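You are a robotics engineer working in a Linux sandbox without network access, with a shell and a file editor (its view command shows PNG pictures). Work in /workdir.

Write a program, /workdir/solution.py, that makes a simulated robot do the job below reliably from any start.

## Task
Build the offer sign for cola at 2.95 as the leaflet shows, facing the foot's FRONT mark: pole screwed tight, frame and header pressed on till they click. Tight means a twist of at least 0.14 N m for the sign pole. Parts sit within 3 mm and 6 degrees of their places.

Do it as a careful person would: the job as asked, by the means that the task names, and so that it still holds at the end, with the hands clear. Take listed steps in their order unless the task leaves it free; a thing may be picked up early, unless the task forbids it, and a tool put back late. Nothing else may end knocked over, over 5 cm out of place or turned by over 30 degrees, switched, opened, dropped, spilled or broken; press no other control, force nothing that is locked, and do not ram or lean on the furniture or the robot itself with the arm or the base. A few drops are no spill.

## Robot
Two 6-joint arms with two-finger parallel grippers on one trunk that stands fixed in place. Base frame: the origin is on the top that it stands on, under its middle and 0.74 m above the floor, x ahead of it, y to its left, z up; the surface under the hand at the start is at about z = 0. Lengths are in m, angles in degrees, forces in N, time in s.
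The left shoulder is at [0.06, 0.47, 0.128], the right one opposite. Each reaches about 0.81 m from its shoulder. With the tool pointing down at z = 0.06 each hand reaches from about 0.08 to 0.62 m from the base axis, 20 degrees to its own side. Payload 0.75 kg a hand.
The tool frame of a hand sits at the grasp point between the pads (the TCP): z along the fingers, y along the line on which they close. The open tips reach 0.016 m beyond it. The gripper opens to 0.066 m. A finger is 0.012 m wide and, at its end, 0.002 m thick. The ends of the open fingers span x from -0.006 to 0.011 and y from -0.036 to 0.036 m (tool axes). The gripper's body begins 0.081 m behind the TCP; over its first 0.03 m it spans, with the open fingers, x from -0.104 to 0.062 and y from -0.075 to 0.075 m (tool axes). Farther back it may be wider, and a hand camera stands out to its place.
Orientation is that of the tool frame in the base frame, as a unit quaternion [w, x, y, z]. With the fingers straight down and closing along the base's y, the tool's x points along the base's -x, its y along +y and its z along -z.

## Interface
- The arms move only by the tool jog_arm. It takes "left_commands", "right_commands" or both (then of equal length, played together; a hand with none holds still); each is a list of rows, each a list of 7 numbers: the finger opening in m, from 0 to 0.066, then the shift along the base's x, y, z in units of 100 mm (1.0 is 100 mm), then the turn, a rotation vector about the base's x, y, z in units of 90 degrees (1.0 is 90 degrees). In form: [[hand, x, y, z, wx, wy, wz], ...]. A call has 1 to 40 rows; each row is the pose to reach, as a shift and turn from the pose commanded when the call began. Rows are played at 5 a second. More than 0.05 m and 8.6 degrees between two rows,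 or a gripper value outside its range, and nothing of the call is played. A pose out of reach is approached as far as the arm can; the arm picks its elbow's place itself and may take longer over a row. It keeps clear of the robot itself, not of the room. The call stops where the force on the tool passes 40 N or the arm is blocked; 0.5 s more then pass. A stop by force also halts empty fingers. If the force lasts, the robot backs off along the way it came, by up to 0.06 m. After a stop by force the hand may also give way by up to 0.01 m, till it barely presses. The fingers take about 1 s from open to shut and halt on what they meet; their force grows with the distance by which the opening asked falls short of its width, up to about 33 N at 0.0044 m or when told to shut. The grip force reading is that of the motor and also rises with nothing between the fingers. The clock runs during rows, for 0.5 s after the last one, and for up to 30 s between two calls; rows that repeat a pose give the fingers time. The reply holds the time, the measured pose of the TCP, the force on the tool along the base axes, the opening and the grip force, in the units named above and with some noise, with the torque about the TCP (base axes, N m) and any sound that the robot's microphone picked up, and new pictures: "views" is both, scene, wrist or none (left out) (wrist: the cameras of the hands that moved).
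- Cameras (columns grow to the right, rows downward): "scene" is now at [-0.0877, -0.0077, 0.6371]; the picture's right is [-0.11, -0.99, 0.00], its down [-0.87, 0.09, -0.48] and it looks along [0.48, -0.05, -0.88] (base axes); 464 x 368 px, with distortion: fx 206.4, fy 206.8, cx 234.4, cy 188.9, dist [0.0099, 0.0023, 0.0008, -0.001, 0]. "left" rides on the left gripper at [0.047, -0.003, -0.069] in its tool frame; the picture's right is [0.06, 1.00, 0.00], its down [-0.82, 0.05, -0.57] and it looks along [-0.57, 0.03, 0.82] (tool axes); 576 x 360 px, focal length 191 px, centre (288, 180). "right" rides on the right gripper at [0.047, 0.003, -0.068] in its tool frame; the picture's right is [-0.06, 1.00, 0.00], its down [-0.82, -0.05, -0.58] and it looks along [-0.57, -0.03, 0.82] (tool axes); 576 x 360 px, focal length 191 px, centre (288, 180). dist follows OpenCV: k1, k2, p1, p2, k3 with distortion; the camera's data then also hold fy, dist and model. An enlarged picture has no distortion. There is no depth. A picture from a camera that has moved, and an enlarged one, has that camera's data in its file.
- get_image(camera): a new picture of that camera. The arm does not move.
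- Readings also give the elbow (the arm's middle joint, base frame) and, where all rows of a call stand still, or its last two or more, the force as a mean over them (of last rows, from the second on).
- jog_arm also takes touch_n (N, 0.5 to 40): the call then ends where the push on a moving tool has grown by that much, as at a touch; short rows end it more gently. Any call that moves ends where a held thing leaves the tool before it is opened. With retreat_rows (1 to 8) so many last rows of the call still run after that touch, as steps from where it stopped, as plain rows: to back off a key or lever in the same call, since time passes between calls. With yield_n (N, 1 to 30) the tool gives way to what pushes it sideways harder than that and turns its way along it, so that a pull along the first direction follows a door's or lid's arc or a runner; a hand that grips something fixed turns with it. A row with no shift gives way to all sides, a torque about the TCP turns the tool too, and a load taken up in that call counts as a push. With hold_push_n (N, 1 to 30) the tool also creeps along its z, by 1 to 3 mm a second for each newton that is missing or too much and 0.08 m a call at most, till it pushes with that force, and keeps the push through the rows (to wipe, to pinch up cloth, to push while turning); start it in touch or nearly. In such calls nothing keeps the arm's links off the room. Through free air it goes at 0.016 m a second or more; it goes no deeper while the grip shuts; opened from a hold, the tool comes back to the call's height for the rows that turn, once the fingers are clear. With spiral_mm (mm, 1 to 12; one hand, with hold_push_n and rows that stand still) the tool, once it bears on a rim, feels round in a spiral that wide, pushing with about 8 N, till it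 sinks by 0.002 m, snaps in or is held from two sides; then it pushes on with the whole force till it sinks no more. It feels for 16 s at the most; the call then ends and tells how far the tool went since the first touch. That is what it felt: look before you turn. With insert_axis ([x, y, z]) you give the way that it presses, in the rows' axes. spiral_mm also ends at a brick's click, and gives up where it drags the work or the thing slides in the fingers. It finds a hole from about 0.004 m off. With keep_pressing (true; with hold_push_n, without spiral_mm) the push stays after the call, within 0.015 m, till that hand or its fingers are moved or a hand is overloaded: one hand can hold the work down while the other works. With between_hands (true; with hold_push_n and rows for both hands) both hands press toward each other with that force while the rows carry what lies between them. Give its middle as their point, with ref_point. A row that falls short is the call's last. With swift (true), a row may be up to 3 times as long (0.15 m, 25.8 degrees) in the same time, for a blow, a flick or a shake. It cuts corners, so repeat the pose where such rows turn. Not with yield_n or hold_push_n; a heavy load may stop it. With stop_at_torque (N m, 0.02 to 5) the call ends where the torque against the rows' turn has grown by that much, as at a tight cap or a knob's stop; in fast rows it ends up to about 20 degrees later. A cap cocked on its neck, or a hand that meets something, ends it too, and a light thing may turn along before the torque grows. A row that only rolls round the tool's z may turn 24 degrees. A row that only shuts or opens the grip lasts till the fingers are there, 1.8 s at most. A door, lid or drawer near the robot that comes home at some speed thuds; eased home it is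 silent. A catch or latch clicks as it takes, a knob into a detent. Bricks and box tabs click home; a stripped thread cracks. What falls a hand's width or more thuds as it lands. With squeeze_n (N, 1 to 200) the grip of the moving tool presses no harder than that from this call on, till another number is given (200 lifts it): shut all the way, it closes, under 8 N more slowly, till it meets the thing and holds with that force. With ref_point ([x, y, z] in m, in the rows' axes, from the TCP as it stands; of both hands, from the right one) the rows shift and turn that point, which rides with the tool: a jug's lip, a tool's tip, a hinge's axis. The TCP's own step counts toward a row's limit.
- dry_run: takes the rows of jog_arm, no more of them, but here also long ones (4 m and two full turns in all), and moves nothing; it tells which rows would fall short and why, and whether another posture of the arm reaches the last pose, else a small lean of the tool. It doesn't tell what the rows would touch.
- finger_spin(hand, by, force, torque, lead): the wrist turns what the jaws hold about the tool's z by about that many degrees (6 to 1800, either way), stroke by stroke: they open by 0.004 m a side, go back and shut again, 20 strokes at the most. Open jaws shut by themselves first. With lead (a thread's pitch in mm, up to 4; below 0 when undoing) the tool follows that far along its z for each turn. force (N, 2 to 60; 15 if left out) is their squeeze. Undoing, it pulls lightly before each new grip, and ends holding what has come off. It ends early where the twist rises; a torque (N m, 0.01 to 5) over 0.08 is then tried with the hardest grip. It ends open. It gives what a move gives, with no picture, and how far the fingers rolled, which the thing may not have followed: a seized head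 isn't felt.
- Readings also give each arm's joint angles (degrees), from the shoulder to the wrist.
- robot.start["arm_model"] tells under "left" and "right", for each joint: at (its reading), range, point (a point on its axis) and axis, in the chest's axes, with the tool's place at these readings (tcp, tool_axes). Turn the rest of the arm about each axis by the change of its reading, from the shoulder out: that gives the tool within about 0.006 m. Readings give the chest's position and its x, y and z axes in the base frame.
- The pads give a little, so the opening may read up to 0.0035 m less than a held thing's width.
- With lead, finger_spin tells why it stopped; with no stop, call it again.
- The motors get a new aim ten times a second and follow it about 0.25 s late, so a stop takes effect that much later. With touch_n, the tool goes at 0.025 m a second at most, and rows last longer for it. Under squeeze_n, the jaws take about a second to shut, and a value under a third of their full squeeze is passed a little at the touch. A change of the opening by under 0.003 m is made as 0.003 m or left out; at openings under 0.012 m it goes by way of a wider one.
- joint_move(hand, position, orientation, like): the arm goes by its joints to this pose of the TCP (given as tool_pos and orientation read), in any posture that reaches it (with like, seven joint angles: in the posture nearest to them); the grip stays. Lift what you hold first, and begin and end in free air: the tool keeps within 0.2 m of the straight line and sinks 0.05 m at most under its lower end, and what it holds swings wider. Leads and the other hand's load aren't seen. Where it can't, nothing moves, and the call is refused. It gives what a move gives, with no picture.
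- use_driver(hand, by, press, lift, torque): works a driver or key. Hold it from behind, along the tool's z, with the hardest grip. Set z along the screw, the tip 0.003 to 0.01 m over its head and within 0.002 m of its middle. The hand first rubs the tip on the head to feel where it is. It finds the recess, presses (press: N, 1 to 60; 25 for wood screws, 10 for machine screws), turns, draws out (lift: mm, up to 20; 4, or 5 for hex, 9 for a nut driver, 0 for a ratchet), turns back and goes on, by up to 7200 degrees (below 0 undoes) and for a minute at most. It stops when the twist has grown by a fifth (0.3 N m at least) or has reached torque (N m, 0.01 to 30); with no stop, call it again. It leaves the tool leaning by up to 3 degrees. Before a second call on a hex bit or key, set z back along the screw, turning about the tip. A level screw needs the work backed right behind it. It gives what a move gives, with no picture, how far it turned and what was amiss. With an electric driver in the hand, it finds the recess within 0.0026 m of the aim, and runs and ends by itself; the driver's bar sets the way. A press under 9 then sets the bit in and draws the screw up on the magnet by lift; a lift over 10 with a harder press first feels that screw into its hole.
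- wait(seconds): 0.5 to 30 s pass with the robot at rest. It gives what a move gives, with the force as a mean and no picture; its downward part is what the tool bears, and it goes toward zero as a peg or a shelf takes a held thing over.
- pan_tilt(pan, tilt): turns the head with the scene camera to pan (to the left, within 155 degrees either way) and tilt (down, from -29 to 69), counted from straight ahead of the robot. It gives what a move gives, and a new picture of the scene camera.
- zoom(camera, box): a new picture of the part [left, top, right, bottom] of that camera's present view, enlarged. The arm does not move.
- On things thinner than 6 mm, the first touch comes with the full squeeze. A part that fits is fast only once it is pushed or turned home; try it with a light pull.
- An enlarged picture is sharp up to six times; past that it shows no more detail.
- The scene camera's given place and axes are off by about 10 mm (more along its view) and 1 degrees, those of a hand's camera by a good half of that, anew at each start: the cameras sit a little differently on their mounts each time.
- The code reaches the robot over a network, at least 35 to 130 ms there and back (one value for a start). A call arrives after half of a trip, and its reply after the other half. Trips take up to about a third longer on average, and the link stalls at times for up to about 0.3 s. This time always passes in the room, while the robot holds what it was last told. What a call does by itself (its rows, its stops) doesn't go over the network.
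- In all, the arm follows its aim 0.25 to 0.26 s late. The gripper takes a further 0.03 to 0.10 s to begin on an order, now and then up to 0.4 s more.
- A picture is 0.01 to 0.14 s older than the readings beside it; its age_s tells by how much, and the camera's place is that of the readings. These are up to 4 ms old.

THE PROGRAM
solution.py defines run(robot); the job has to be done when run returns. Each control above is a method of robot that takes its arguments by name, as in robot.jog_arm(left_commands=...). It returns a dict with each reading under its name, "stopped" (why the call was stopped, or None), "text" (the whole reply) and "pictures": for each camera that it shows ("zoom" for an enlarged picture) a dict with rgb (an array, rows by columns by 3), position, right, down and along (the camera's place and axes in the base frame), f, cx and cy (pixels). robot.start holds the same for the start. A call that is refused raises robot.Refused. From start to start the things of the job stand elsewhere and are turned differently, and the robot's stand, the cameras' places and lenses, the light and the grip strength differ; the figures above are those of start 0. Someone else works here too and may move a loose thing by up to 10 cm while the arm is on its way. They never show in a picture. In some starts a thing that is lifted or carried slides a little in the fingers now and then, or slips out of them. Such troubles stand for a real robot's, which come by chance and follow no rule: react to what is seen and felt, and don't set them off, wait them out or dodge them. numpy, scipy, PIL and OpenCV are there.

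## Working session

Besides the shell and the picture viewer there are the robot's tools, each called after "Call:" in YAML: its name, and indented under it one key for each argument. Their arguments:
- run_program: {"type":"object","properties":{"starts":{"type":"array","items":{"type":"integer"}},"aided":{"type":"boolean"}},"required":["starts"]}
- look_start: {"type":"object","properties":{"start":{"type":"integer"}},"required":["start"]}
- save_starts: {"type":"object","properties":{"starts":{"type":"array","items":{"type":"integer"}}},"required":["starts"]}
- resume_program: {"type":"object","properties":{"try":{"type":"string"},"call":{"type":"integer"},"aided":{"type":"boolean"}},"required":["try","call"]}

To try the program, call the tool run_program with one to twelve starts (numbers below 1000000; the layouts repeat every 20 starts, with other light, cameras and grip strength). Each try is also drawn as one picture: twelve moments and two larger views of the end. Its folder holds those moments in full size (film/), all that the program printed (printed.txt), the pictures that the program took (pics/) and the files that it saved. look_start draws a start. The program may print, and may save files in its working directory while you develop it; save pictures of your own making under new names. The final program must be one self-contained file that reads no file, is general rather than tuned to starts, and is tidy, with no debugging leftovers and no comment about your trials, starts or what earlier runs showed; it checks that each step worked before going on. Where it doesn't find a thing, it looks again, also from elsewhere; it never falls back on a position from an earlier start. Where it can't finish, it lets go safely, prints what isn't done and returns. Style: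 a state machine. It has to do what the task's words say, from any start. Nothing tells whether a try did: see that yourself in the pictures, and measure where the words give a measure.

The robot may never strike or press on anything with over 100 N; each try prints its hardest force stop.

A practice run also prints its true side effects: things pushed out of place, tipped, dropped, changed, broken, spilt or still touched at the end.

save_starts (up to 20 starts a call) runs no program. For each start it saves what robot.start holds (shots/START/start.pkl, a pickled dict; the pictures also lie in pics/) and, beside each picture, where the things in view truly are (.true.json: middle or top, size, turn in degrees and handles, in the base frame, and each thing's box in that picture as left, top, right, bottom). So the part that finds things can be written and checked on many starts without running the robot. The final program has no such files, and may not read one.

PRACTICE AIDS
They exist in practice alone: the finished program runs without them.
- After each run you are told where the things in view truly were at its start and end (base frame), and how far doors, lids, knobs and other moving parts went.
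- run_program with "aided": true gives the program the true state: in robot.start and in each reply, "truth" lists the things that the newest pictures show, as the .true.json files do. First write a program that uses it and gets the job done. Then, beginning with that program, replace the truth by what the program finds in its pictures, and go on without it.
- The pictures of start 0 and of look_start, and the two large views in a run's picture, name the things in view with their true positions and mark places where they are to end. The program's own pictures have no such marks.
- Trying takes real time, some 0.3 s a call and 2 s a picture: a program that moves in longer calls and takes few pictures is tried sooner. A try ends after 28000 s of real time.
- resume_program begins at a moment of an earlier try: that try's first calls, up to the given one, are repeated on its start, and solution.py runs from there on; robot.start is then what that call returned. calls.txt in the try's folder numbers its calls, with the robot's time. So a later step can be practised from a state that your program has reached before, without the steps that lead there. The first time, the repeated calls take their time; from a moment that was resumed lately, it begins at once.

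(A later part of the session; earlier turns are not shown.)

```bash
cd /workdir && ls && ls dev src runs | head -120 && wc -l src/*.py && cat dev/log.sh
```

```text
dev
pics
runs
shots
solution.py
src
start0
dev:
base.py
bench.py
dbg.py
e1.py
e2.py
e3.py
e4.py
e5.py
e6.py
ed.py
err_005_start0.pkl
err_005_start11.pkl
err_005_start3.pkl
fits.py
found_0.pkl
found_1.pkl
found_10.pkl
found_11.pkl
found_12.pkl
found_13.pkl
found_14.pkl
found_15.pkl
found_16.pkl
found_17.pkl
found_18.pkl
found_19.pkl
found_2.pkl
found_3.pkl
found_4.pkl
found_5.pkl
found_6.pkl
found_7.pkl
found_8.pkl
found_9.pkl
g1.py
g10.py
g11.py
g2.py
g3.py
g4.py
g5.py
g6.py
g7.py
g8.py
g9.py
geo.py
k1.py
k2.py
kin0.py
lib.py
log.sh
mk.py
mont.py
off.py
p1.py
p2.py
p3.py
p4.py
p5.py
p6.py
p7.py
p8.py
p9.py
q1.py
qstat.py
s1.py
src_v1
src_v2
src_v3
src_v4
src_v5
src_v6
sum.py
sv
sv.py
svsum.py
t_fall.py
t_head.py
t_head2.py
t_plan.py
t_pole.py
t_refit.py
t_survey.py
t_tint.py
tmp_rect.pkl
vis0.py
vis1.py
x_creep.py
x_straddle.py

runs:
010_start13
011_start13
012_start13
013_start13
014_start13
015_start13
016_start13
017_start13
018_start0
018_start1
018_start2
018_start3
018_start4
018_start5
018_start6
018_start7
018_start8
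018_start9
020_start6
021_start13
022_start13
023_start0
023_start13
024_start22
024_start26
024_start29
024_start30
024_start35
    92 src/a_geom.py
   223 src/b_shapes.py
   209 src/c_vision.py
    45 src/d_arm.py
   100 src/e_world.py
   115 src/f_space.py
   298 src/g_cell.py
    73 src/h_fallen.py
   219 src/i_survey.py
   217 src/j_plan.py
   383 src/k_job.py
  1974 total
#!/bin/bash
# log.sh RUN [from] [to]
cat /workdir/runs/$1*/printed.txt | sed 's/  */ /g; s/\. / /g; s/\.\]/]/g; s/-0 /0 /g; s/\[ /[/g' | cut -c1-${4:-190} | sed -n "${2:-1},${3:-100000}p"
```

```bash
cd /workdir && dev/log.sh 035_start119 0 140 220; ls runs/035_start119 | head -100
```

```text
calls.txt
film
film.png
fit_305_foot.pkl
fit_305_holder.pkl
fit_305_left_foot.jpg
fit_305_left_holder.jpg
fit_306_foot.pkl
fit_306_holder.pkl
fit_306_left_foot.jpg
fit_306_left_holder.jpg
fit_307_foot.pkl
fit_307_holder.pkl
fit_307_left_foot.jpg
fit_307_left_holder.jpg
fit_308_foot.pkl
fit_308_holder.pkl
fit_308_left_foot.jpg
fit_308_left_holder.jpg
fit_309_cola.pkl
fit_309_foot.pkl
fit_309_holder.pkl
fit_309_left_cola.jpg
fit_309_left_foot.jpg
fit_309_left_holder.jpg
fit_312_cola.pkl
fit_312_foot.pkl
fit_312_holder.pkl
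fit_312_left_cola.jpg
fit_312_left_foot.jpg
fit_312_left_holder.jpg
fit_316_cola.pkl
fit_316_left_cola.jpg
fit_322_cola.pkl
fit_322_left_cola.jpg
fit_328_cola.pkl
fit_328_foot.pkl
fit_328_holder.pkl
fit_328_left_cola.jpg
fit_328_left_foot.jpg
fit_328_left_holder.jpg
fit_332_cola.pkl
fit_332_foot.pkl
fit_332_holder.pkl
fit_332_right_cola.jpg
fit_332_right_foot.jpg
fit_332_right_holder.jpg
fit_336_cola.pkl
fit_336_right_cola.jpg
fit_341_cola.pkl
fit_341_right_cola.jpg
fit_350_cola.pkl
fit_350_foot.pkl
fit_350_holder.pkl
fit_350_left_cola.jpg
fit_350_left_foot.jpg
fit_350_left_holder.jpg
fit_353_cola.pkl
fit_353_foot.pkl
fit_353_holder.pkl
fit_353_left_cola.jpg
fit_353_left_foot.jpg
fit_353_left_holder.jpg
fit_357_cola.pkl
fit_357_left_cola.jpg
fit_362_cola.pkl
fit_362_left_cola.jpg
fit_371_cola.pkl
fit_371_foot.pkl
fit_371_holder.pkl
fit_371_left_cola.jpg
fit_371_left_foot.jpg
fit_371_left_holder.jpg
fit_374_cola.pkl
fit_374_foot.pkl
fit_374_holder.pkl
fit_374_left_cola.jpg
fit_374_left_foot.jpg
fit_374_left_holder.jpg
fit_378_cola.pkl
fit_378_left_cola.jpg
fit_382_cola.pkl
fit_382_left_cola.jpg
fit_391_foot.pkl
fit_391_holder.pkl
fit_391_left_foot.jpg
fit_391_left_holder.jpg
fit_392_cola.pkl
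fit_392_foot.pkl
fit_392_holder.pkl
fit_392_left_cola.jpg
fit_392_left_foot.jpg
fit_392_left_holder.jpg
fit_395_cola.pkl
fit_395_foot.pkl
fit_395_holder.pkl
fit_395_left_cola.jpg
fit_395_left_foot.jpg
fit_395_left_holder.jpg
fit_399_cola.pklsed: -e expression #1, char 6: invalid usage of line address 0
```

```bash
cd /workdir && dev/log.sh 035_start119 1 140 220
```

```text
== recover cola #293 t=536.8 cpu=1 
== survey cola #297 t=553.1 cpu=1 
== mount cola #297 t=553.1 cpu=1 right pad [-0.5 0 59.7] z [0.3 0 -1 ] x [1 0 0.3] open 24
 #298 jog_arm t=558.0 stopped=stopped in row 17 (right hand): the held thing left the tool; the commanded pose is now the measured one | heard: thud
Setback in mount: the right arm was stopped.
== recover cola #298 t=558.0 cpu=1 
== survey cola #301 t=564.4 cpu=1 
 #305 left sees foot: q 0.94 off [4.1 -1.7 1.2 -0.1 -0.5 0.1] chi 1 
 #305 left sees holder: q 0.63 off [-0.7 -4.5 0.2 -0.1 -0.1 -0.4] chi 2 
 #306 left sees foot: q 0.76 off [-1 1.8 -1.4 0.1 0 0.2] chi 11 
 #306 left sees holder: q 0.59 off [-0.8 -0.6 -1.3 0 0.2 0.2] chi 6 
 #307 left sees foot: q 0.00 off [0 0 0 0 0 0] chi 0 REJECTED
 #307 left sees holder: q 0.00 off [0 0 0 0 0 0] chi 0 REJECTED
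 #308 left sees foot: q 0.00 off [0 0 0 0 0 0] chi 0 REJECTED
 #308 left sees holder: q 0.00 off [0 0 0 0 0 0] chi 0 REJECTED
 #309 left sees foot: q 0.94 off [-0.3 1.4 -1.8 0 0.1 0 ] chi 8 
 #309 left sees holder: q 0.62 off [-2.7 3 -0.1 0 0 0.1] chi 5 
 #309 examined cola by left: best 0.90 flipped 0.90 elsewhere 0.80 on None mid [308 60.4 44.6] z [1 0.3 0 ] y [-0.2 0.9 -0.5] cpu 34
 #309 left sees cola: q 0.90 off [1 1.9 0.6 0.1 -1 0.6] chi 1 
== pick cola #309 t=568.0 cpu=35 left pad [-26 0 14] z [1 0 0] x [0 0 1] open 24
 #312 left sees foot: q 0.94 off [-0.4 -4.2 -0.6 0.2 0.3 -0.2] chi 8 
 #312 left sees holder: q 0.00 off [0 0 0 0 0 0] chi 0 REJECTED
 #312 examined cola by left: best 0.84 flipped 0.76 elsewhere 0.00 on None mid [306.1 60.2 42.1] z [1 0.2 0 ] y [-0.2 0.9 -0.5] cpu 41
 #312 left sees cola: q 0.76 off [-1 2.3 -1.1 -1.1 0.1 -0.5] chi 1 
 #313 left reads cola: False turned [0 0 0]
 #316 left sees cola: q 0.64 off [4.5 -1.1 -4.7 -0.9 2.1 -1.2] chi 10 
 there? False [1.9 -1.6 -29.2 0.7 0.4 -0.1]
 #320 arrive left: [-0.7 -2.8 0.4] [-0.4 -1.3 -1 ] [-0.9 -2.3 0.8] [0.2 -0.3 0.5 0 -0.1 0 ]
 #322 left sees cola: q 0.45 off [-0.7 2.7 1.6 0.5 -0.9 0.6] chi 4 REJECTED
Setback in pick: the cola is not where it was.
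== recover cola #322 t=631.1 cpu=42 
== survey cola #324 t=638.7 cpu=42 
 #328 left sees foot: q 0.94 off [2.7 0.6 -0.5 0.2 -0.1 0.3] chi 1 
 #328 left sees holder: q 0.76 off [2 -0.6 0.9 -0.1 0 -0.4] chi 1 
 #328 examined cola by left: best 0.95 flipped 0.82 elsewhere 0.05 on None mid [345.5 133.9 31.4] z [-0.5 0 0.9] y [-0.9 0 -0.5] cpu 48
 #328 left sees cola: q 0.81 off [4.2 -1.4 2.3 1 2.1 0.6] chi 3 
== pick cola #329 t=652.0 cpu=49 right pad [0 0 60] z [0.5 0 -0.9] x [-0.9 0 -0.5] open 24
 #332 right sees foot: q 0.00 off [0 0 0 0 0 0] chi 0 REJECTED
 #332 right sees holder: q 0.00 off [0 0 0 0 0 0] chi 0 REJECTED
 #332 examined cola by right: best 0.96 flipped 0.88 elsewhere 0.00 on None mid [336.9 139 39.6] z [-0.6 0 0.8] y [-0.8 0 -0.6] cpu 55
 #332 right sees cola: q 0.88 off [-2 0.7 -2.9 0.9 0 0.7] chi 0 
 #333 right reads cola: False turned [0 0 0]
 #336 right sees cola: q 0.64 off [4.4 0.3 -10.7 1.1 0 1.3] chi 9 
 there? False [3.9 0.7 -28.7 -0.2 0.7 0.2]
 #339 arrive right: [0.2 -2.8 1 ] [0.7 -2.8 -0.7] [0.5 -0.4 0.4 0.2 0.1 -0.1]
 #341 right sees cola: q 0.52 off [-0.9 2.3 1.4 1.7 0 1.3] chi 1 
 there? True [0.5 -0.4 0.7 0.2 0.3 -0.1]
 #343 right shut on 0.0 force 25.9
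Setback in pick: the cola is not where it was.
== recover cola #343 t=681.4 cpu=56 
== survey cola #346 t=690.2 cpu=57 
 #350 left sees foot: q 0.96 off [0.3 -1.1 0.4 -0.1 0 0 ] chi 0 
 #350 left sees holder: q 0.00 off [0 0 0 0 0 0] chi 0 REJECTED
 #350 examined cola by left: best 0.95 flipped 0.84 elsewhere 0.94 on None mid [346.2 147.1 29.4] z [0.1 1 0 ] y [-0.8 0 -0.5] cpu 62
 #350 left sees cola: q 0.94 off [5.7 0.3 1.2 -0.2 2.4 0.4] chi 3 
== pick cola #350 t=693.9 cpu=63 left pad [-26 0 14] z [1 0 0] x [0 0 1] open 24
 #353 left sees foot: q 0.68 off [0.1 1 -0.7 0.1 0.1 0.2] chi 0 
 #353 left sees holder: q 0.00 off [0 0 0 0 0 0] chi 0 REJECTED
 #353 examined cola by left: best 1.03 flipped 0.94 elsewhere 0.00 on None mid [341 148.9 32.4] z [0 1 0] y [-0.8 0 -0.6] cpu 69
 #353 left sees cola: q 0.95 off [1.2 2.1 3.6 0.7 0.7 1.5] chi 2 
 #354 left reads cola: False turned [0 0 0]
 #357 left sees cola: q 0.84 off [-0.2 -0.6 -1.5 -0.2 0.4 -0.1] chi 2 
 there? False [2 -0.9 -29.3 0.3 -0.1 0.1]
 #360 arrive left: [0.6 -2.2 -0.8] [0.2 -1.2 -0.5] [0.4 -0.3 -0.1 -0.1 0 -0.1]
 #362 left sees cola: q 0.81 off [4.1 -1.7 -5.5 -2.8 -0.3 -2 ] chi 11 
 there? True [0.3 -0.8 -0.1 0.1 0.6 -0.2]
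 #364 left shut on 0.0 force 22.3
Setback in pick: the cola is not where it was.
== recover cola #364 t=727.7 cpu=70 
== survey cola #367 t=734.6 cpu=70 
 #371 left sees foot: q 0.94 off [-0.8 -2.9 1 -0.3 0.1 -0.2] chi 0 
 #371 left sees holder: q 0.00 off [0 0 0 0 0 0] chi 0 REJECTED
 #371 examined cola by left: best 0.94 flipped 0.91 elsewhere 0.00 on None mid [335.5 184.8 40.2] z [0 1 0] y [-0.9 0 -0.5] cpu 75
 #371 left sees cola: q 0.94 off [-5.6 -0.8 -0.4 1.3 9.3 1 ] chi 12 
== pick cola #371 t=738.8 cpu=75 left pad [-26 0 14] z [1 0 0] x [0 0 1] open 24
 #374 left sees foot: q 0.00 off [0 0 0 0 0 0] chi 0 REJECTED
 #374 left sees holder: q 0.00 off [0 0 0 0 0 0] chi 0 REJECTED
 #374 examined cola by left: best 1.05 flipped 0.96 elsewhere 0.00 on None mid [338 187.2 39.6] z [0 1 0] y [-0.8 0 -0.6] cpu 81
 #374 left sees cola: q 0.91 off [-2.3 1.3 -0.1 0.2 4.4 0.1] chi 2 
 #375 left reads cola: False turned [0 0 0]
 #378 left sees cola: q 0.67 off [-2.5 1.9 -2.4 -0.1 1 0.1] chi 11 
 there? False [0.2 0.5 -31.1 -0.3 0.7 0.2]
 #380 arrive left: [0 -1.9 -0.6] [-0.2 -0.9 -0.4 0.3 -0.1 0 ]
 #382 left sees cola: q 0.76 off [4.5 -0.2 -6.4 -2 -0.2 -1.7] chi 10 
 there? True [-0.5 -1 -0.4 0.4 0.2 -0.1]
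 #384 left shut on 0.0 force 23.1
Setback in pick: the cola is not where it was.
== recover cola #384 t=768.0 cpu=81 
== survey cola #387 t=774.6 cpu=82 
 #391 left sees foot: q 0.00 off [0 0 0 0 0 0] chi 0 REJECTED
 #391 left sees holder: q 0.00 off [0 0 0 0 0 0] chi 0 REJECTED
 #392 left sees foot: q 0.76 off [2.2 5.4 -1.3 0.6 -0.2 0.3] chi 1 
 #392 left sees holder: q 0.00 off [0 0 0 0 0 0] chi 0 REJECTED
 #392 examined cola by left: best 0.95 flipped 0.94 elsewhere 0.95 on None mid [334.4 184.7 45.3] z [0 1 0] y [-0.9 0 -0.5] cpu 93
 #392 left sees cola: q 0.93 off [-9.9 -2.3 -3.5 1 3.3 0.7] chi 10 
== pick cola #392 t=778.9 cpu=94 left pad [-26 0 14] z [1 0 0] x [0 0 1] open 24
 #395 left sees foot: q 0.00 off [0 0 0 0 0 0] chi 0 REJECTED
 #395 left sees holder: q 0.00 off [0 0 0 0 0 0] chi 0 REJECTED
 #395 examined cola by left: best 0.99 flipped 0.91 elsewhere 0.00 on None mid [344.4 185 41.7] z [0.1 1 0 ] y [-0.8 0.1 -0.6] cpu 99
 #395 left sees cola: q 0.91 off [-2.9 -1.9 -3.5 -1 -2.4 -1.2] chi 2 
 #396 left reads cola: False turned [0 0 0]
 #399 left sees cola: q 0.80 off [0.8 -1.1 2.1 0.1 -0.8 -0.1] chi 8 
 there? False [0.7 -2 -28.7 1.3 -0.6 0 ]
 #400 arrive left: [0.1 -0.5 -1.6 0.3 -0.2 0.4]
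 #402 left sees cola: q 0.85 off [2.3 -2.2 -3.5 -1.2 -0.4 -0.8] chi 10 
 there? True [1.5 -0.4 -1.1 0.5 -1 0.3]
 #404 left shut on 0.0 force 23.2
Setback in pick: the cola is not where it was.
== give_up cola #404 t=811.5 cpu=100 
== finish cola #406 t=817.2 cpu=100 
Not done: cola, two, nine, five, header.
```

```bash
cd /workdir && cat src/a_geom.py src/b_shapes.py src/c_vision.py
```

```text
import functools
import itertools
import operator
from collections import namedtuple

import cv2
import numpy as np
from scipy.spatial import ConvexHull
from scipy.spatial.transform import Rotation

MM = 0.001
DEG = np.pi / 180
HANDS = ("left", "right")
OTHER = {"left": "right", "right": "left"}
DOWN = np.diag([-1.0, 1.0, -1.0])
X, Y, Z = np.eye(3)
RANDOM = np.random.default_rng(0)


# ---------------------------------------------------------------- geometry

def unit(v):
    v = np.asarray(v, float)
    return v / np.maximum(np.linalg.norm(v, axis=-1, keepdims=True), 1e-12)


def rot(v):
    return Rotation.from_rotvec(v).as_matrix()


def rotvec(R):
    return Rotation.from_matrix(R).as_rotvec()


def turn(axis, angle):
    """Rotation matrices about one coordinate axis; angle in radians, one or many."""
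    c, s = np.cos(angle), np.sin(angle)
    i, j = (axis + 1) % 3, (axis + 2) % 3
    R = np.zeros(np.shape(angle) + (3, 3))
    R[..., axis, axis] = 1
    R[..., i, i], R[..., j, j], R[..., j, i], R[..., i, j] = c, c, s, -s
    return R


def rx(degrees):
    return turn(0, degrees * DEG)


def ry(degrees):
    return turn(1, degrees * DEG)


def rz(degrees):
    return turn(2, degrees * DEG)


def pose(p=(0, 0, 0), R=np.eye(3)):
    T = np.eye(4)
    T[:3, :3], T[:3, 3] = R, p
    return T


def at(x=0, y=0, z=0, R=np.eye(3)):
    """A pose given in millimetres."""
    return pose(np.array([x, y, z]) * MM, R)


def inv(T):
    return pose(-T[:3, :3].T @ T[:3, 3], T[:3, :3].T)


def apply(T, points):
    """Points carried by one pose, or by each of many."""
    return np.asarray(points) @ np.swapaxes(T[..., :3, :3], -1, -2) + (T[:3, 3] if T.ndim == 2 else T[:, None, :3, 3])


def offset(T, origin):
    """Shift and rotation vector, in the parent's axes, that take origin to T."""
    return np.r_[T[:3, 3] - origin[:3, 3], rotvec(T[:3, :3] @ origin[:3, :3].T)]


def moved(T, step):
    return pose(T[:3, 3] + step[:3], rot(step[3:]) @ T[:3, :3])


def yaw_of(T):
    return np.arctan2(T[1, 0], T[0, 0]) / DEG


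def spread(x, y, z, wx, wy, wz):
    """Standard deviations of a pose, given in millimetres and degrees."""
    return np.array([x * MM, y * MM, z * MM, wx * DEG, wy * DEG, wz * DEG])


# ---------------------------------------------------------------- models of the parts

CREASE, STEP, OUTLINE, MARK = range(4)
DARK = (-1 / 3, -1 / 3, -1 / 3)


class Shape:
    """A solid of boxes (x0 x1 y0 y1 z0 z1 rounding) and upright cylinders (r z0 z1), in mm.

    Wires are further edges (from, to, outward, kind). The tint is the colour direction in
    which the part differs from its background. The hull is what collisions are tested on.
    """

    def __init__(self, boxes=(), cylinders=(), wires=(), tint=None, hull=None, prints=()):
        boxes = np.array(boxes, float).reshape(-1, 7) * MM
        self.lo, self.hi, self.rounding = boxes[:, 0:6:2], boxes[:, 1:6:2], boxes[:, 6]
        self.cylinders = np.array(cylinders, float).reshape(-1, 3) * MM
        self.wires, self.tint, self.prints, self.samples = wires, tint, prints, {}
        posts = [(-r, r, -r, r, z0, z1) for r, z0, z1 in self.cylinders]
        hull = [*boxes[:, :6], *posts] if hull is None else np.array(hull) * MM
        self.hull = np.reshape(hull, (-1, 3, 2))
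        self.corners = np.array([c for box in self.hull for c in itertools.product(*box)] + [np.array(wire[1]) * MM for wire in wires]
                                + [np.array(wire[0]) * MM for wire in wires])

    @property
    def size(self):
        return np.ptp(self.corners, axis=0).max() if len(self.hull) else 0

    def flips(self):
        """The turns about its middle that leave the shape in the same box."""
        extent, middle = np.ptp(self.corners, axis=0), pose((self.corners.min(0) + self.corners.max(0)) / 2)
        turns = [rz(back) @ ry(angle) for back in (0, 180) for angle in (0, 90, 180, 270)]
        return [middle @ at(R=R) @ inv(middle) for R in turns if np.allclose(np.abs(R @ extent), extent)]

    def first_hit(self, eye, points):
        """Where the rays from the eye (0) through the points (1) first meet the solid."""
        rays = points - eye
        rays = np.where(np.abs(rays) < 1e-9, 1e-9, rays)
        spans = []
        for lo, hi, r in zip(self.lo, self.hi, self.rounding):
            a, b = (lo + 0.3 * r - eye) / rays, (hi - 0.3 * r - eye) / rays
            spans.append((np.minimum(a, b).max(1), np.maximum(a, b).min(1)))
        for r, z0, z1 in self.cylinders + np.array([-0.1, 0.1, -0.1]) * MM:
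            square, along = (rays[:, :2] ** 2).sum(1), rays[:, :2] @ eye[:2]
            root = np.sqrt(np.maximum(along ** 2 - square * (eye[:2] @ eye[:2] - r * r), 0))
            a, b = (z0 - eye[2]) / rays[:, 2], (z1 - eye[2]) / rays[:, 2]
            spans.append((np.maximum((-along - root) / square, np.minimum(a, b)),
                          np.minimum((-along + root) / square, np.maximum(a, b))))
        hit = np.full(len(points), np.inf)
        for enter, leave in spans:
            hit = np.where((enter < leave) & (enter > 0), np.minimum(hit, enter), hit)
        return hit

    def ridges(self, step):
        """Points on the edges where two faces meet: place, direction, both normals, rounding."""
        if step not in self.samples:
            rows, axes = [np.zeros((0, 13))], np.eye(3)
            for lo, hi, r in zip(self.lo, self.hi, self.rounding):
                for a, si, sj in itertools.product(range(3), (-1, 1), (-1, 1)):
                    n1, n2, length = si * axes[(a + 1) % 3], sj * axes[(a + 2) % 3], hi[a] - lo[a] - 2 * r
                    middle = (lo + hi) / 2 + (n1 + n2) * ((hi - lo) / 2 - r)
                    rows.append([[*(middle + axes[a] * length * (f - 0.5)), *axes[a], *n1, *n2, r]
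                                 for f in fractions(length / step)])
            for r, z0, z1 in self.cylinders:
                angles = 2 * np.pi * fractions(max(12, 2 * np.pi * r / step))
                rows.append([[r * c, r * s, z, -s, c, 0, c, s, 0, 0, 0, up, 0]
                             for c, s in zip(np.cos(angles), np.sin(angles)) for z, up in ((z0, -1), (z1, 1))])
            self.samples[step] = np.split(np.vstack(rows), [3, 6, 9, 12], axis=1)
        return self.samples[step]

    def edges(self, eye, step):
        """The edge points that the eye sees: place, direction, outward direction and kind."""
        points, along, n1, n2, r = self.ridges(step)
        sight = unit(eye - points)
        faces = ((sight * n1).sum(1) > 0).astype(int) + ((sight * n2).sum(1) > 0)
        out = unit(np.cross(along, sight))
        out *= np.sign((out * (n1 + n2)).sum(1))[:, None]
        points = points + r * np.where(faces[:, None] == 2, unit(n1 + n2), out)
        found = [[a[faces > 0] for a in (points, along, out, np.where(faces == 2, CREASE, STEP))]]
        lines = [(np.array(a) * MM, np.array(b) * MM, o, kind) for a, b, o, kind in self.wires]
        for (r, z0, z1), side in itertools.product(self.cylinders, (-1, 1)):
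            if np.hypot(*eye[:2]) > r:
                o = turn(2, np.arctan2(eye[1], eye[0]) + side * np.arccos(r / np.hypot(*eye[:2])))[:, 0]
                lines.append((o * r + [0, 0, z0], o * r + [0, 0, z1], o, STEP))
        for a, b, o, kind in lines:
            f = fractions(max(2, np.linalg.norm(b - a) / step))[:, None]
            found.append([a + f * (b - a), unit(b - a) + 0 * f, unit(o) + 0 * f, np.full(len(f), kind)])
        points, along, out, kind = (np.concatenate(a) for a in zip(*found))
        seen = self.first_hit(eye, points) > 1 - 0.8 * MM / np.linalg.norm(points - eye, axis=1)
        points, along, out, kind = (a[seen] for a in (points, along, out, kind))
        free = np.isinf(self.first_hit(eye, points + out * 0.8 * MM))
        return points, along, out, np.where((kind == STEP) & free, OUTLINE, kind)


class Convex:
    """The convex solid round some points."""

    def __init__(self, points):
        self.planes = ConvexHull(points).equations

    def first_hit(self, eye, points):
        slope = (points - eye) @ self.planes[:, :3].T + 1e-12
        crossing = -(self.planes @ np.r_[eye, 1]) / slope
        enter, leave = np.where(slope < 0, crossing, 0).max(1), np.where(slope > 0, crossing, np.inf).min(1)
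        return np.where(enter < leave, enter, np.inf)


class Print:
    """A pattern, from light (.) to dark (#), on a face whose pose has x to the right and z up. An exact one serves to measure by."""

    def __init__(self, T, width, height, rows, exact=False):
        ink = np.array([[".-+#".index(c) for c in row] for row in rows.split()], float)
        x, z = np.meshgrid((fractions(ink.shape[1]) - 0.5) * width, (0.5 - fractions(len(ink))) * height)
        self.points, self.normal = apply(T, np.stack([x, 0 * x, z], -1).reshape(-1, 3) * MM), -T[:3, 1]
        self.cell, self.ink, self.exact = min(width / ink.shape[1], height / len(ink)) * MM, ink.ravel(), exact


def fractions(count):
    count = max(1, round(count))
    return (np.arange(count) + 0.5) / count


def label(x, y0, y1, z):
    """The four edges of a bright label on a dark top."""
    return [((-x, y0, z), (x, y0, z), (0, -1, 0), MARK), ((-x, y1, z), (x, y1, z), (0, 1, 0), MARK),
            ((-x, y0, z), (-x, y1, z), (-1, 0, 0), MARK), ((x, y0, z), (x, y1, z), (1, 0, 0), MARK)]


def fingers(width):
    """The outline of both fingertips as the hand's own camera sees it, in the tool frame."""
    wires = []
    for side in (-1, 1):
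        for a, b, out in (((7, 0, 16), (-1.4, 0, 16), (0, -1, 0.5)),
                          ((7.8 + 0.6, 2.7, 13), (7.8 + 4.3, 11.1, -6), (1, 1, 1)),
                          ((-2.2 - 1.4, 0.35, 12), (-2.2 - 12.4, 3.4, -19), (-1, -1, 0))):
            a, b = ((np.array(p) + [0, width / MM / 2, 0]) * [1, side, 1] for p in (a, b))
            wires.append((a, b, np.array(out) * [1, side, 1], OUTLINE))
    return Shape(wires=wires, tint=DARK)


OFFER = """
..............................................................
.+#+#+-###+-##++-###+-#--###--#-.....+###-+##+-###-+##+-####-.
.+#----#-+#-#+..+#-+#+#--#+#--#+....-#+-#-+#-.-#+..+#..-#++#-.
..+#+.-####-###-+#-..-#-+#-#+-#+....-#+-#-+##+-###-+##+-####..
.-+-#+-#+-.-#+..+#-+#+#-+#+#+-#+....-#+-#-+#..-#+..+#-.-#++#-.
.+#+#++#-..-##+-+#+##+#++#+##-#+--..-#++#-+#..-#+..+#+--#++#-.
..-+-.---...-+--.-+---+---.---+++-...-++-.--...+-..-++------..
"""
DIGITS = """
...---.. ........ ..----.. .------. ........
..####+. ..+##+-. .-#+++-. .+#####. ..+##+..
.+#..+#. .+#--#+. .+#..... .....#+. .-#--++.
.....+#. ..-..+#. .+#-+-.. ....+#.. .+#..+#.
....+#-. ...-+#-. .+####+. ....#-.. .+#-.+#-
...+#-.. ...+##-. .--..+#. ...+#... .-##+##-
..+#-... .....+#- ..-..+#- ..-#+... ..----#-
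.+#+---. -##-.+#- .##--##- ..-#---- --+-.+#.
-+#####- -+####+- --####-- --+#---- --####--
-------- ---+++-- -------- -------- ---++---
"""
COLA = """
###----###
###----###
##+-...+##
##+....+##
###----###
#+++++#++#
#--.--#--#
#-+---#--#
#-.-.--.-#
##########
"""
STEPS = """
.----------.................
.-----------................
--...---....--+....--+...-+.
.....---...----...----...-+-
..............-......-+-....
..........-...-###++.-#-....
.-++--....+...-+####.-++++-.
.#####+...-........-.--++++.
....--.-+++++-...-..........
........-----..++++-..++++-.
.................--....---..
-------+-...--.......------.
.-.....-...-..-++---........
...---..++---.+##+++-.......
.+++++-.----+.+##+++-.++++-.
.++++++.-+---.-++###--++++-.
.---+++.-++++....-...-####+.
..---.....-....##+#+..----..
.-++++-.-++++..---+-........
--.---.....--..............-
"""

# Parts have x along their length, their front toward -y, and their origin under their middle.
NUMBERS = ("two", "three", "five", "seven", "nine")
TILES = ("cola", "tea", *NUMBERS)
WEBS = ((-102, -93.9), (-26.7, -21.7), (11.5, 22.5), (55.7, 60.7), (93.9, 102))
POSTS = ((-101.5, -94.5, -2, 2, 62, 85), (94.5, 101.5, -2, 2, 62, 85))
SHAPES = {
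    "leaflet": Shape(hull=[(-210, 210, 11.2 * i, 193, 0, 22.1 * (i + 1)) for i in range(12)],
                     prints=[Print(at(R=rx(-27)) @ at(z=150), 420, 300, STEPS)]),
    "foot": Shape([(-80, 80, -50, 50, 2, 14, 2.8)], [(16.6, 14, 18), (3.75, 18, 30.5)], label(30.35, -44.5, -28.05, 14.3), DARK,
                  prints=[Print(at(0, -33, 14.3, rx(-90)), 60, 24, "### ... ...")]),
    "holder": Shape([(-85, 85, -75, 75, 0, 22, 0)], tint=(0.7, 0.1, -0.8)),
    "frame": Shape([(-102, 102, -12, 12, 0, 18, 0), (-102, 102, 2.5, 6, 18, 62, 0.8), *[(*p, 0.8) for p in POSTS],
                    *[(a, b, -2.4, 2.5, 18, 62, 0.8) for a, b in WEBS],
                    *[(max(a - 2.7, -102), min(b + 2.7, 102), -5.6, -2.4, 18, 62, 0.8) for a, b in WEBS]],
                   tint=(1, -1.25, 0.25), hull=[(-102, 102, -12, 12, 0, 18), (-102, 102, -6, 6, 18, 62), *POSTS],
                   prints=[Print(at(17, -5.6, 33.5), 21, 21, "### #.# ###")]),
    "header": Shape([(-106, 106, -8, 8, 0, 9, 0), (-106, 106, -8, 8, 7, 38, 1.8)], tint=(0.5, 0.5, -1), hull=[(-106, 106, -8, 8, 0, 38)],
                    prints=[Print(at(0, -8, 23.9), 123.7, 27.3, OFFER, True), Print(at(0, 8, 23.9, rz(180)), 123.7, 27.3, OFFER, True),
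                            Print(at(R=rx(90)), 180, 15, "...... ###### ......")]),
    "pole": Shape(cylinders=[(14.5, 0, 18), (11, 18, 61.8), (3.6, 61.8, 72.8), (2.6, 72.8, 74)]),
    "cola": Shape([(-33, 33, -2, 2, 0, 66, 0)], prints=[Print(at(0, -2, 28), 40, 40, COLA)]),
    "tea": Shape([(-33, 33, -2, 2, 0, 66, 0)]),
    **{name: Shape([(-16, 16, -2, 2, 0, 66, 0)], prints=[Print(at(0, -2, 27), 24, 30, " ".join(DIGITS.split()[i::5]))])
       for i, name in enumerate(NUMBERS)},
}


# ---------------------------------------------------------------- fitting models to pictures

def read_camera(picture):
    U, _, Vt = np.linalg.svd(np.array([picture["right"], picture["down"], picture["along"]], float).T)
    return pose(picture["position"], U @ Vt)


class View:
    """A picture without distortion, with its camera's pose and the things that block its sight."""

    def __init__(self, picture, T, blockers=()):
        self.rgb, self.T, self.blockers = picture["rgb"], T, blockers
        self.f, self.centre = picture["f"], np.array([picture["cx"], picture["cy"]]) - 0.5
        self.image = cv2.GaussianBlur(self.rgb.astype(np.float32), (0, 0), 0.7)
        self.mask = np.zeros(self.rgb.shape[:2], np.uint8)
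        self.mask[4:-4, 4:-4] = 1
        self.novelty = np.ones(self.mask.shape, np.float32)

    def project(self, points):
        Q = (points - self.T[:3, 3]) @ self.T[:3, :3]
        return Q[..., :2] / np.maximum(Q[..., 2:], 1e-3) * self.f + self.centre, Q[..., 2]

    def pixels(self, uv):
        """Rows and columns, kept within the picture."""
        return tuple(np.clip(uv[..., 1 - i], 0, self.mask.shape[i] - 1).astype(int) for i in (0, 1))

    def ground(self, uv, height):
        """Where the rays through these pixels meet a level plane."""
        rays = np.c_[(uv - self.centre) / self.f, np.ones(len(uv))] @ self.T[:3, :3].T
        return self.T[:3, 3] + rays * (height - self.T[2, 3]) / np.minimum(rays[:, 2:], -0.05)

    def sees(self, points):
        """Which of these points lie in the picture and behind no other thing."""
        uv, depth = self.project(points)
        seen = (depth > 0.02) & (self.mask[self.pixels(uv)] > 0)
        for other, T in self.blockers:
            seen[seen] = other.first_hit(apply(inv(T), self.T[:3, 3]), apply(inv(T), points[seen])) > 0.995
        return seen

    def shades(self, design, points):
        """The picture's brightness at these points, blurred to the fineness of a print."""
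        uv, depth = self.project(points)
        green = cv2.GaussianBlur(self.image[..., 1], (0, 0), 0.3 * design.cell * self.f / max(np.median(depth), 0.05))
        return cv2.remap(green, uv.astype(np.float32), None, cv2.INTER_LINEAR, borderMode=cv2.BORDER_REPLICATE)

    def likeness(self, design, poses, cells=slice(None)):
        """How well (-1 to 1) the picture shows a print, or some of its cells, for each of many poses of its part."""
        values, ink = self.shades(design, apply(np.array(poses), design.points[cells])), design.ink[cells]
        values -= values.mean(1, keepdims=True)
        return values @ unit(ink.mean() - ink) / np.sqrt((values ** 2).sum(1) + 16 * len(ink))

    def prints(self, shape, T):
        """The shape's prints that show, each with its visible cells."""
        facing = [design for design in shape.prints if unit(apply(inv(T), self.T[:3, 3]) - design.points.mean(0)) @ design.normal > 0.25]
        shown = [(design, self.sees(apply(T, design.points))) for design in facing]
        return [(design, cells) for design, cells in shown if cells.mean() > 0.6]

    def credit(self, shape, poses):
        """What the prints that show at the first of these poses speak for each of them, or against it."""
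        return sum(((0.5 if design.exact else 0.3) * (self.likeness(design, poses, cells) - 0.35)
                    for design, cells in self.prints(shape, poses[0])), np.zeros(len(poses)))

    def derivative(self, T, points, normal):
        """How many pixels the points of a part move along these normals as its pose changes."""
        uv, depth = self.project(apply(T, points))
        gradient = np.c_[normal, -(normal * (uv - self.centre)).sum(1) / self.f] * (self.f / depth[:, None]) @ self.T[:3, :3].T
        return np.c_[gradient, np.cross(points @ T[:3, :3].T, gradient)]

    def cover(self, points):
        """Leaves out the part of the picture that these points enclose."""
        hull = cv2.convexHull(np.clip(self.project(points)[0], -1e4, 1e4).astype(np.int32))
        cv2.fillConvexPoly(self.mask, hull, 0)

    def trace(self, T, points, along, out):
        """Edge points at one pose or many: their pixel, depth, outward normal and foreshortening."""
        uv, depth = self.project(apply(T, points))
        tangent, outward = (self.project(apply(T, points + d * 1e-4))[0] - uv for d in (along, out))
        length = np.linalg.norm(tangent, axis=-1) * np.maximum(depth, 1e-3) / (1e-4 * self.f)
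        normal = unit(tangent[..., ::-1] * [-1, 1])
        return uv, depth, normal * np.sign((normal * outward).sum(-1))[..., None], np.minimum(length, 1)

    def outline(self, shape, T, step):
        """The shape's visible edge points: place, pixel, depth, outward normal, foreshortening, kind."""
        points, along, out, kind = shape.edges(apply(inv(T), self.T[:3, 3]), step)
        uv, depth, normal, length = self.trace(T, points, along, out)
        seen = (length > 0.1) & self.sees(apply(T, points))
        return [a[seen] for a in (points, uv, depth, normal, length, kind)]

    def discount(self):
        """Makes the edges of the blocking things count for less."""
        for shape, T in self.blockers:
            _, uv, depth, *_ = self.outline(shape, T, 2 * MM)
            for pixel, radius in zip(uv.round().astype(int).tolist(), 1.5 * MM * self.f / depth):
                cv2.circle(self.novelty, pixel, int(radius) + 1, 0.3, -1)

    def edge_maps(self, tint, blur):
        """For each of twelve sectors, how near each pixel is to an edge that faces that way."""
        gy, gx = np.gradient(self.image @ np.float32(DARK if tint is None else tint))
        size, maps = np.hypot(gx, gy) + 1e-6, []
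        strength = self.novelty * size ** 2 / (size ** 2 + 25)
        for c, s in turn(2, np.arange(12) * 30 * DEG)[:, :2, 0].tolist():
            cosine = -(gx * c + gy * s) / size
            response = ((np.abs(cosine) if tint is None else cosine) > 0.92) * strength
            maps.append(cv2.GaussianBlur(cv2.dilate(response, np.ones((blur, blur))), (0, 0), blur))
        return np.where(self.mask > 0, maps, 0.15)


def sector(normal):
    return np.round(np.arctan2(normal[..., 1], normal[..., 0]) / (30 * DEG)).astype(int) % 12


def measure(view, shape, T, reach, step):
    """For each model edge point, how far off the nearest strong edge of the picture lies.

    Rows: the derivative by the pose (6), the distance and the search width in pixels,
    pixels per metre, the edge's strength (0 to 1), its foreshortening and its kind.
    """
    points, uv, depth, normal, length, kind = view.outline(shape, T, step)
    if not len(points):
        return np.zeros((0, 12))
    width = np.maximum(reach * view.f / depth, 1.5)
    half = int(min(2 * width.max() + 6, 60))
    s, profile = np.arange(-half, half + 1), 0
    for aside in (-2, 0, 2):
        grid = (uv[:, None] + s[:, None] * normal[:, None] + aside * normal[:, None, ::-1] * [-1, 1]).astype(np.float32)
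        profile = profile + cv2.remap(view.image, grid, None, cv2.INTER_LINEAR, borderMode=cv2.BORDER_REPLICATE) / 3
    slope = np.gradient(profile, axis=1)
    edge = np.linalg.norm(slope, axis=2) / np.sqrt(3)
    if shape.tint is not None:
        edge[kind == OUTLINE] = np.maximum(-slope[kind == OUTLINE] @ shape.tint, 0)
    edge[kind == MARK] = np.maximum(-slope[kind == MARK].mean(2), 0)
    middle = edge[:, 3:-3]
    peak = np.maximum(middle - np.minimum(edge[:, :-6], edge[:, 6:]), 0) * (middle >= edge[:, 2:-4]) * (middle > edge[:, 4:-2])
    power = peak ** 2 / (peak ** 2 + (1.5 if shape.tint is None else 3) ** 2)
    row, best = np.arange(len(peak)), (power * peak ** 0.25 * np.exp(-0.5 * (s[3:-3] / width[:, None]) ** 2)).argmax(1)
    a, b, c = (edge[row, best + i] for i in (2, 3, 4))
    distance = s[best + 3] + np.clip(0.5 * (a - c) / np.minimum(a - 2 * b + c, -1e-6), -0.5, 0.5)
    return np.c_[view.derivative(T, points, normal), distance, width, view.f / depth, power[row, best], length, kind]


def measure_print(view, design, cells, T):
    """Rows like those of edges: for each cell of a print, how far off the picture has its shade."""
    points, ink = apply(T, design.points[cells]), design.ink[cells]
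    scale = view.f / view.project(points)[1]
    here, right, left, down, up = view.shades(design, points + np.array([0 * X, X, -X, Y, -Y])[:, None] @ view.T[:3, :3].T / scale[:, None])
    slope = np.c_[right - left, down - up] / 2
    size, one = np.linalg.norm(slope, axis=1) + 1e-6, np.ones(len(ink))
    distance = (np.polyval(np.polyfit(ink, here, 1), ink) - here) / size
    strength = max(view.likeness(design, [T], cells)[0], 0) ** 2 * size ** 2 / (size ** 2 + np.mean(size ** 2))
    return np.c_[view.derivative(T, design.points[cells], unit(slope)), distance, design.cell * scale / 2, scale, strength, one, CREASE * one]


class Fit:
    """A shape's pose fitted to pictures under a prior, with its information and its quality."""

    def __init__(self, views, shape, T, expected, prior, reaches, step):
        self.T, self.quality, self.information = T, 0.0, np.zeros((6, 6))
        for reach in reaches:
            rows = np.vstack([measure(view, shape, self.T, reach, step) for view in views]
                             + [measure_print(views[0], design, cells, self.T) for design, cells in views[0].prints(shape, self.T) if design.exact])
            J, (distance, width, scale, strength, length, kind) = rows[:, :6], rows[:, 6:].T
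            main = (kind >= OUTLINE) | (shape.tint is None)
            if length[main].sum() < 6:
                self.quality = 0.0
                return
            weight = strength * length * np.where(main, 0.5, 0.15) / (1 + (0.3 * width) ** 2 + (0.2 * MM * scale) ** 2)
            pull, x = prior @ offset(self.T, expected), np.zeros(6)
            for softness in (1.2, 1.2, 0.6, 0.6, 0.6, 0.6, 0.6):
                w = weight / (1 + ((distance - J @ x) / (softness * width)) ** 2) ** 2
                self.information = J.T @ (J * w[:, None])
                x = np.linalg.solve(self.information + prior, J.T @ (w * distance) - pull)
            self.T = moved(self.T, x)
            match = strength / (1 + ((distance - J @ x) / (0.6 * width)) ** 4)
            self.quality = np.average(match[main], weights=length[main])
        self.quality += views[0].credit(shape, [self.T])[0]


def guesses(view, shape, T, covariance, step, count=3000, keep=6):
    """Of many poses drawn round T, those whose outline and prints agree best with the picture."""
    points, uv, _, normal, _, kind = view.outline(shape, T, step)
    points, uv, normal, kind = (a[(kind >= OUTLINE) | (shape.tint is None)] for a in (points, uv, normal, np.maximum(kind, OUTLINE)))
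    if len(points) < 6:
        return [T]
    steps = np.vstack([np.zeros(6), RANDOM.multivariate_normal(np.zeros(6), covariance, count)])
    poses = np.tile(T, (len(steps), 1, 1))
    poses[:, :3, :3], poses[:, :3, 3] = rot(steps[:, 3:]) @ T[:3, :3], T[:3, 3] + steps[:, :3]
    pixels = view.project(apply(poses, points))[0]
    blur, total = int(np.clip(np.median(np.linalg.norm(pixels - uv, axis=2)) / 8, 1, 6)), view.credit(shape, poses)
    for k in np.unique(kind):
        maps = view.edge_maps(shape.tint if k == OUTLINE else -np.array(DARK), blur)
        total += maps[(sector(normal[kind == k]), *view.pixels(pixels[:, kind == k]))].sum(1) / len(kind)
    return [T, *poses[np.argsort(-total)[:keep]]]


def locate(views, shape, expected, covariance):
    """Finds a shape near its expected pose; the first view shows the most of it."""
    step = 2 * MM if shape.size > 0.1 else MM
    prior = np.linalg.inv(covariance)

    def merit(fit):
        return fit.quality - 0.004 * offset(fit.T, expected) @ prior @ offset(fit.T, expected)

    starts = guesses(views[0], shape, expected, covariance, 2 * step)
    rough = [Fit(views[:1], shape, T, expected, prior, np.array(reaches) * MM, 2 * step)
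             for poses, reaches in ((starts[:3], (4, 3, 2, 1, 0.5)), (starts, (1.5, 1, 0.5))) for T in poses]
    return max((Fit(views, shape, fit.T, expected, prior, np.array([0.7, 0.5, 0.3]) * MM, step)
                for fit in sorted(rough, key=merit)[-2:]), key=merit)
```

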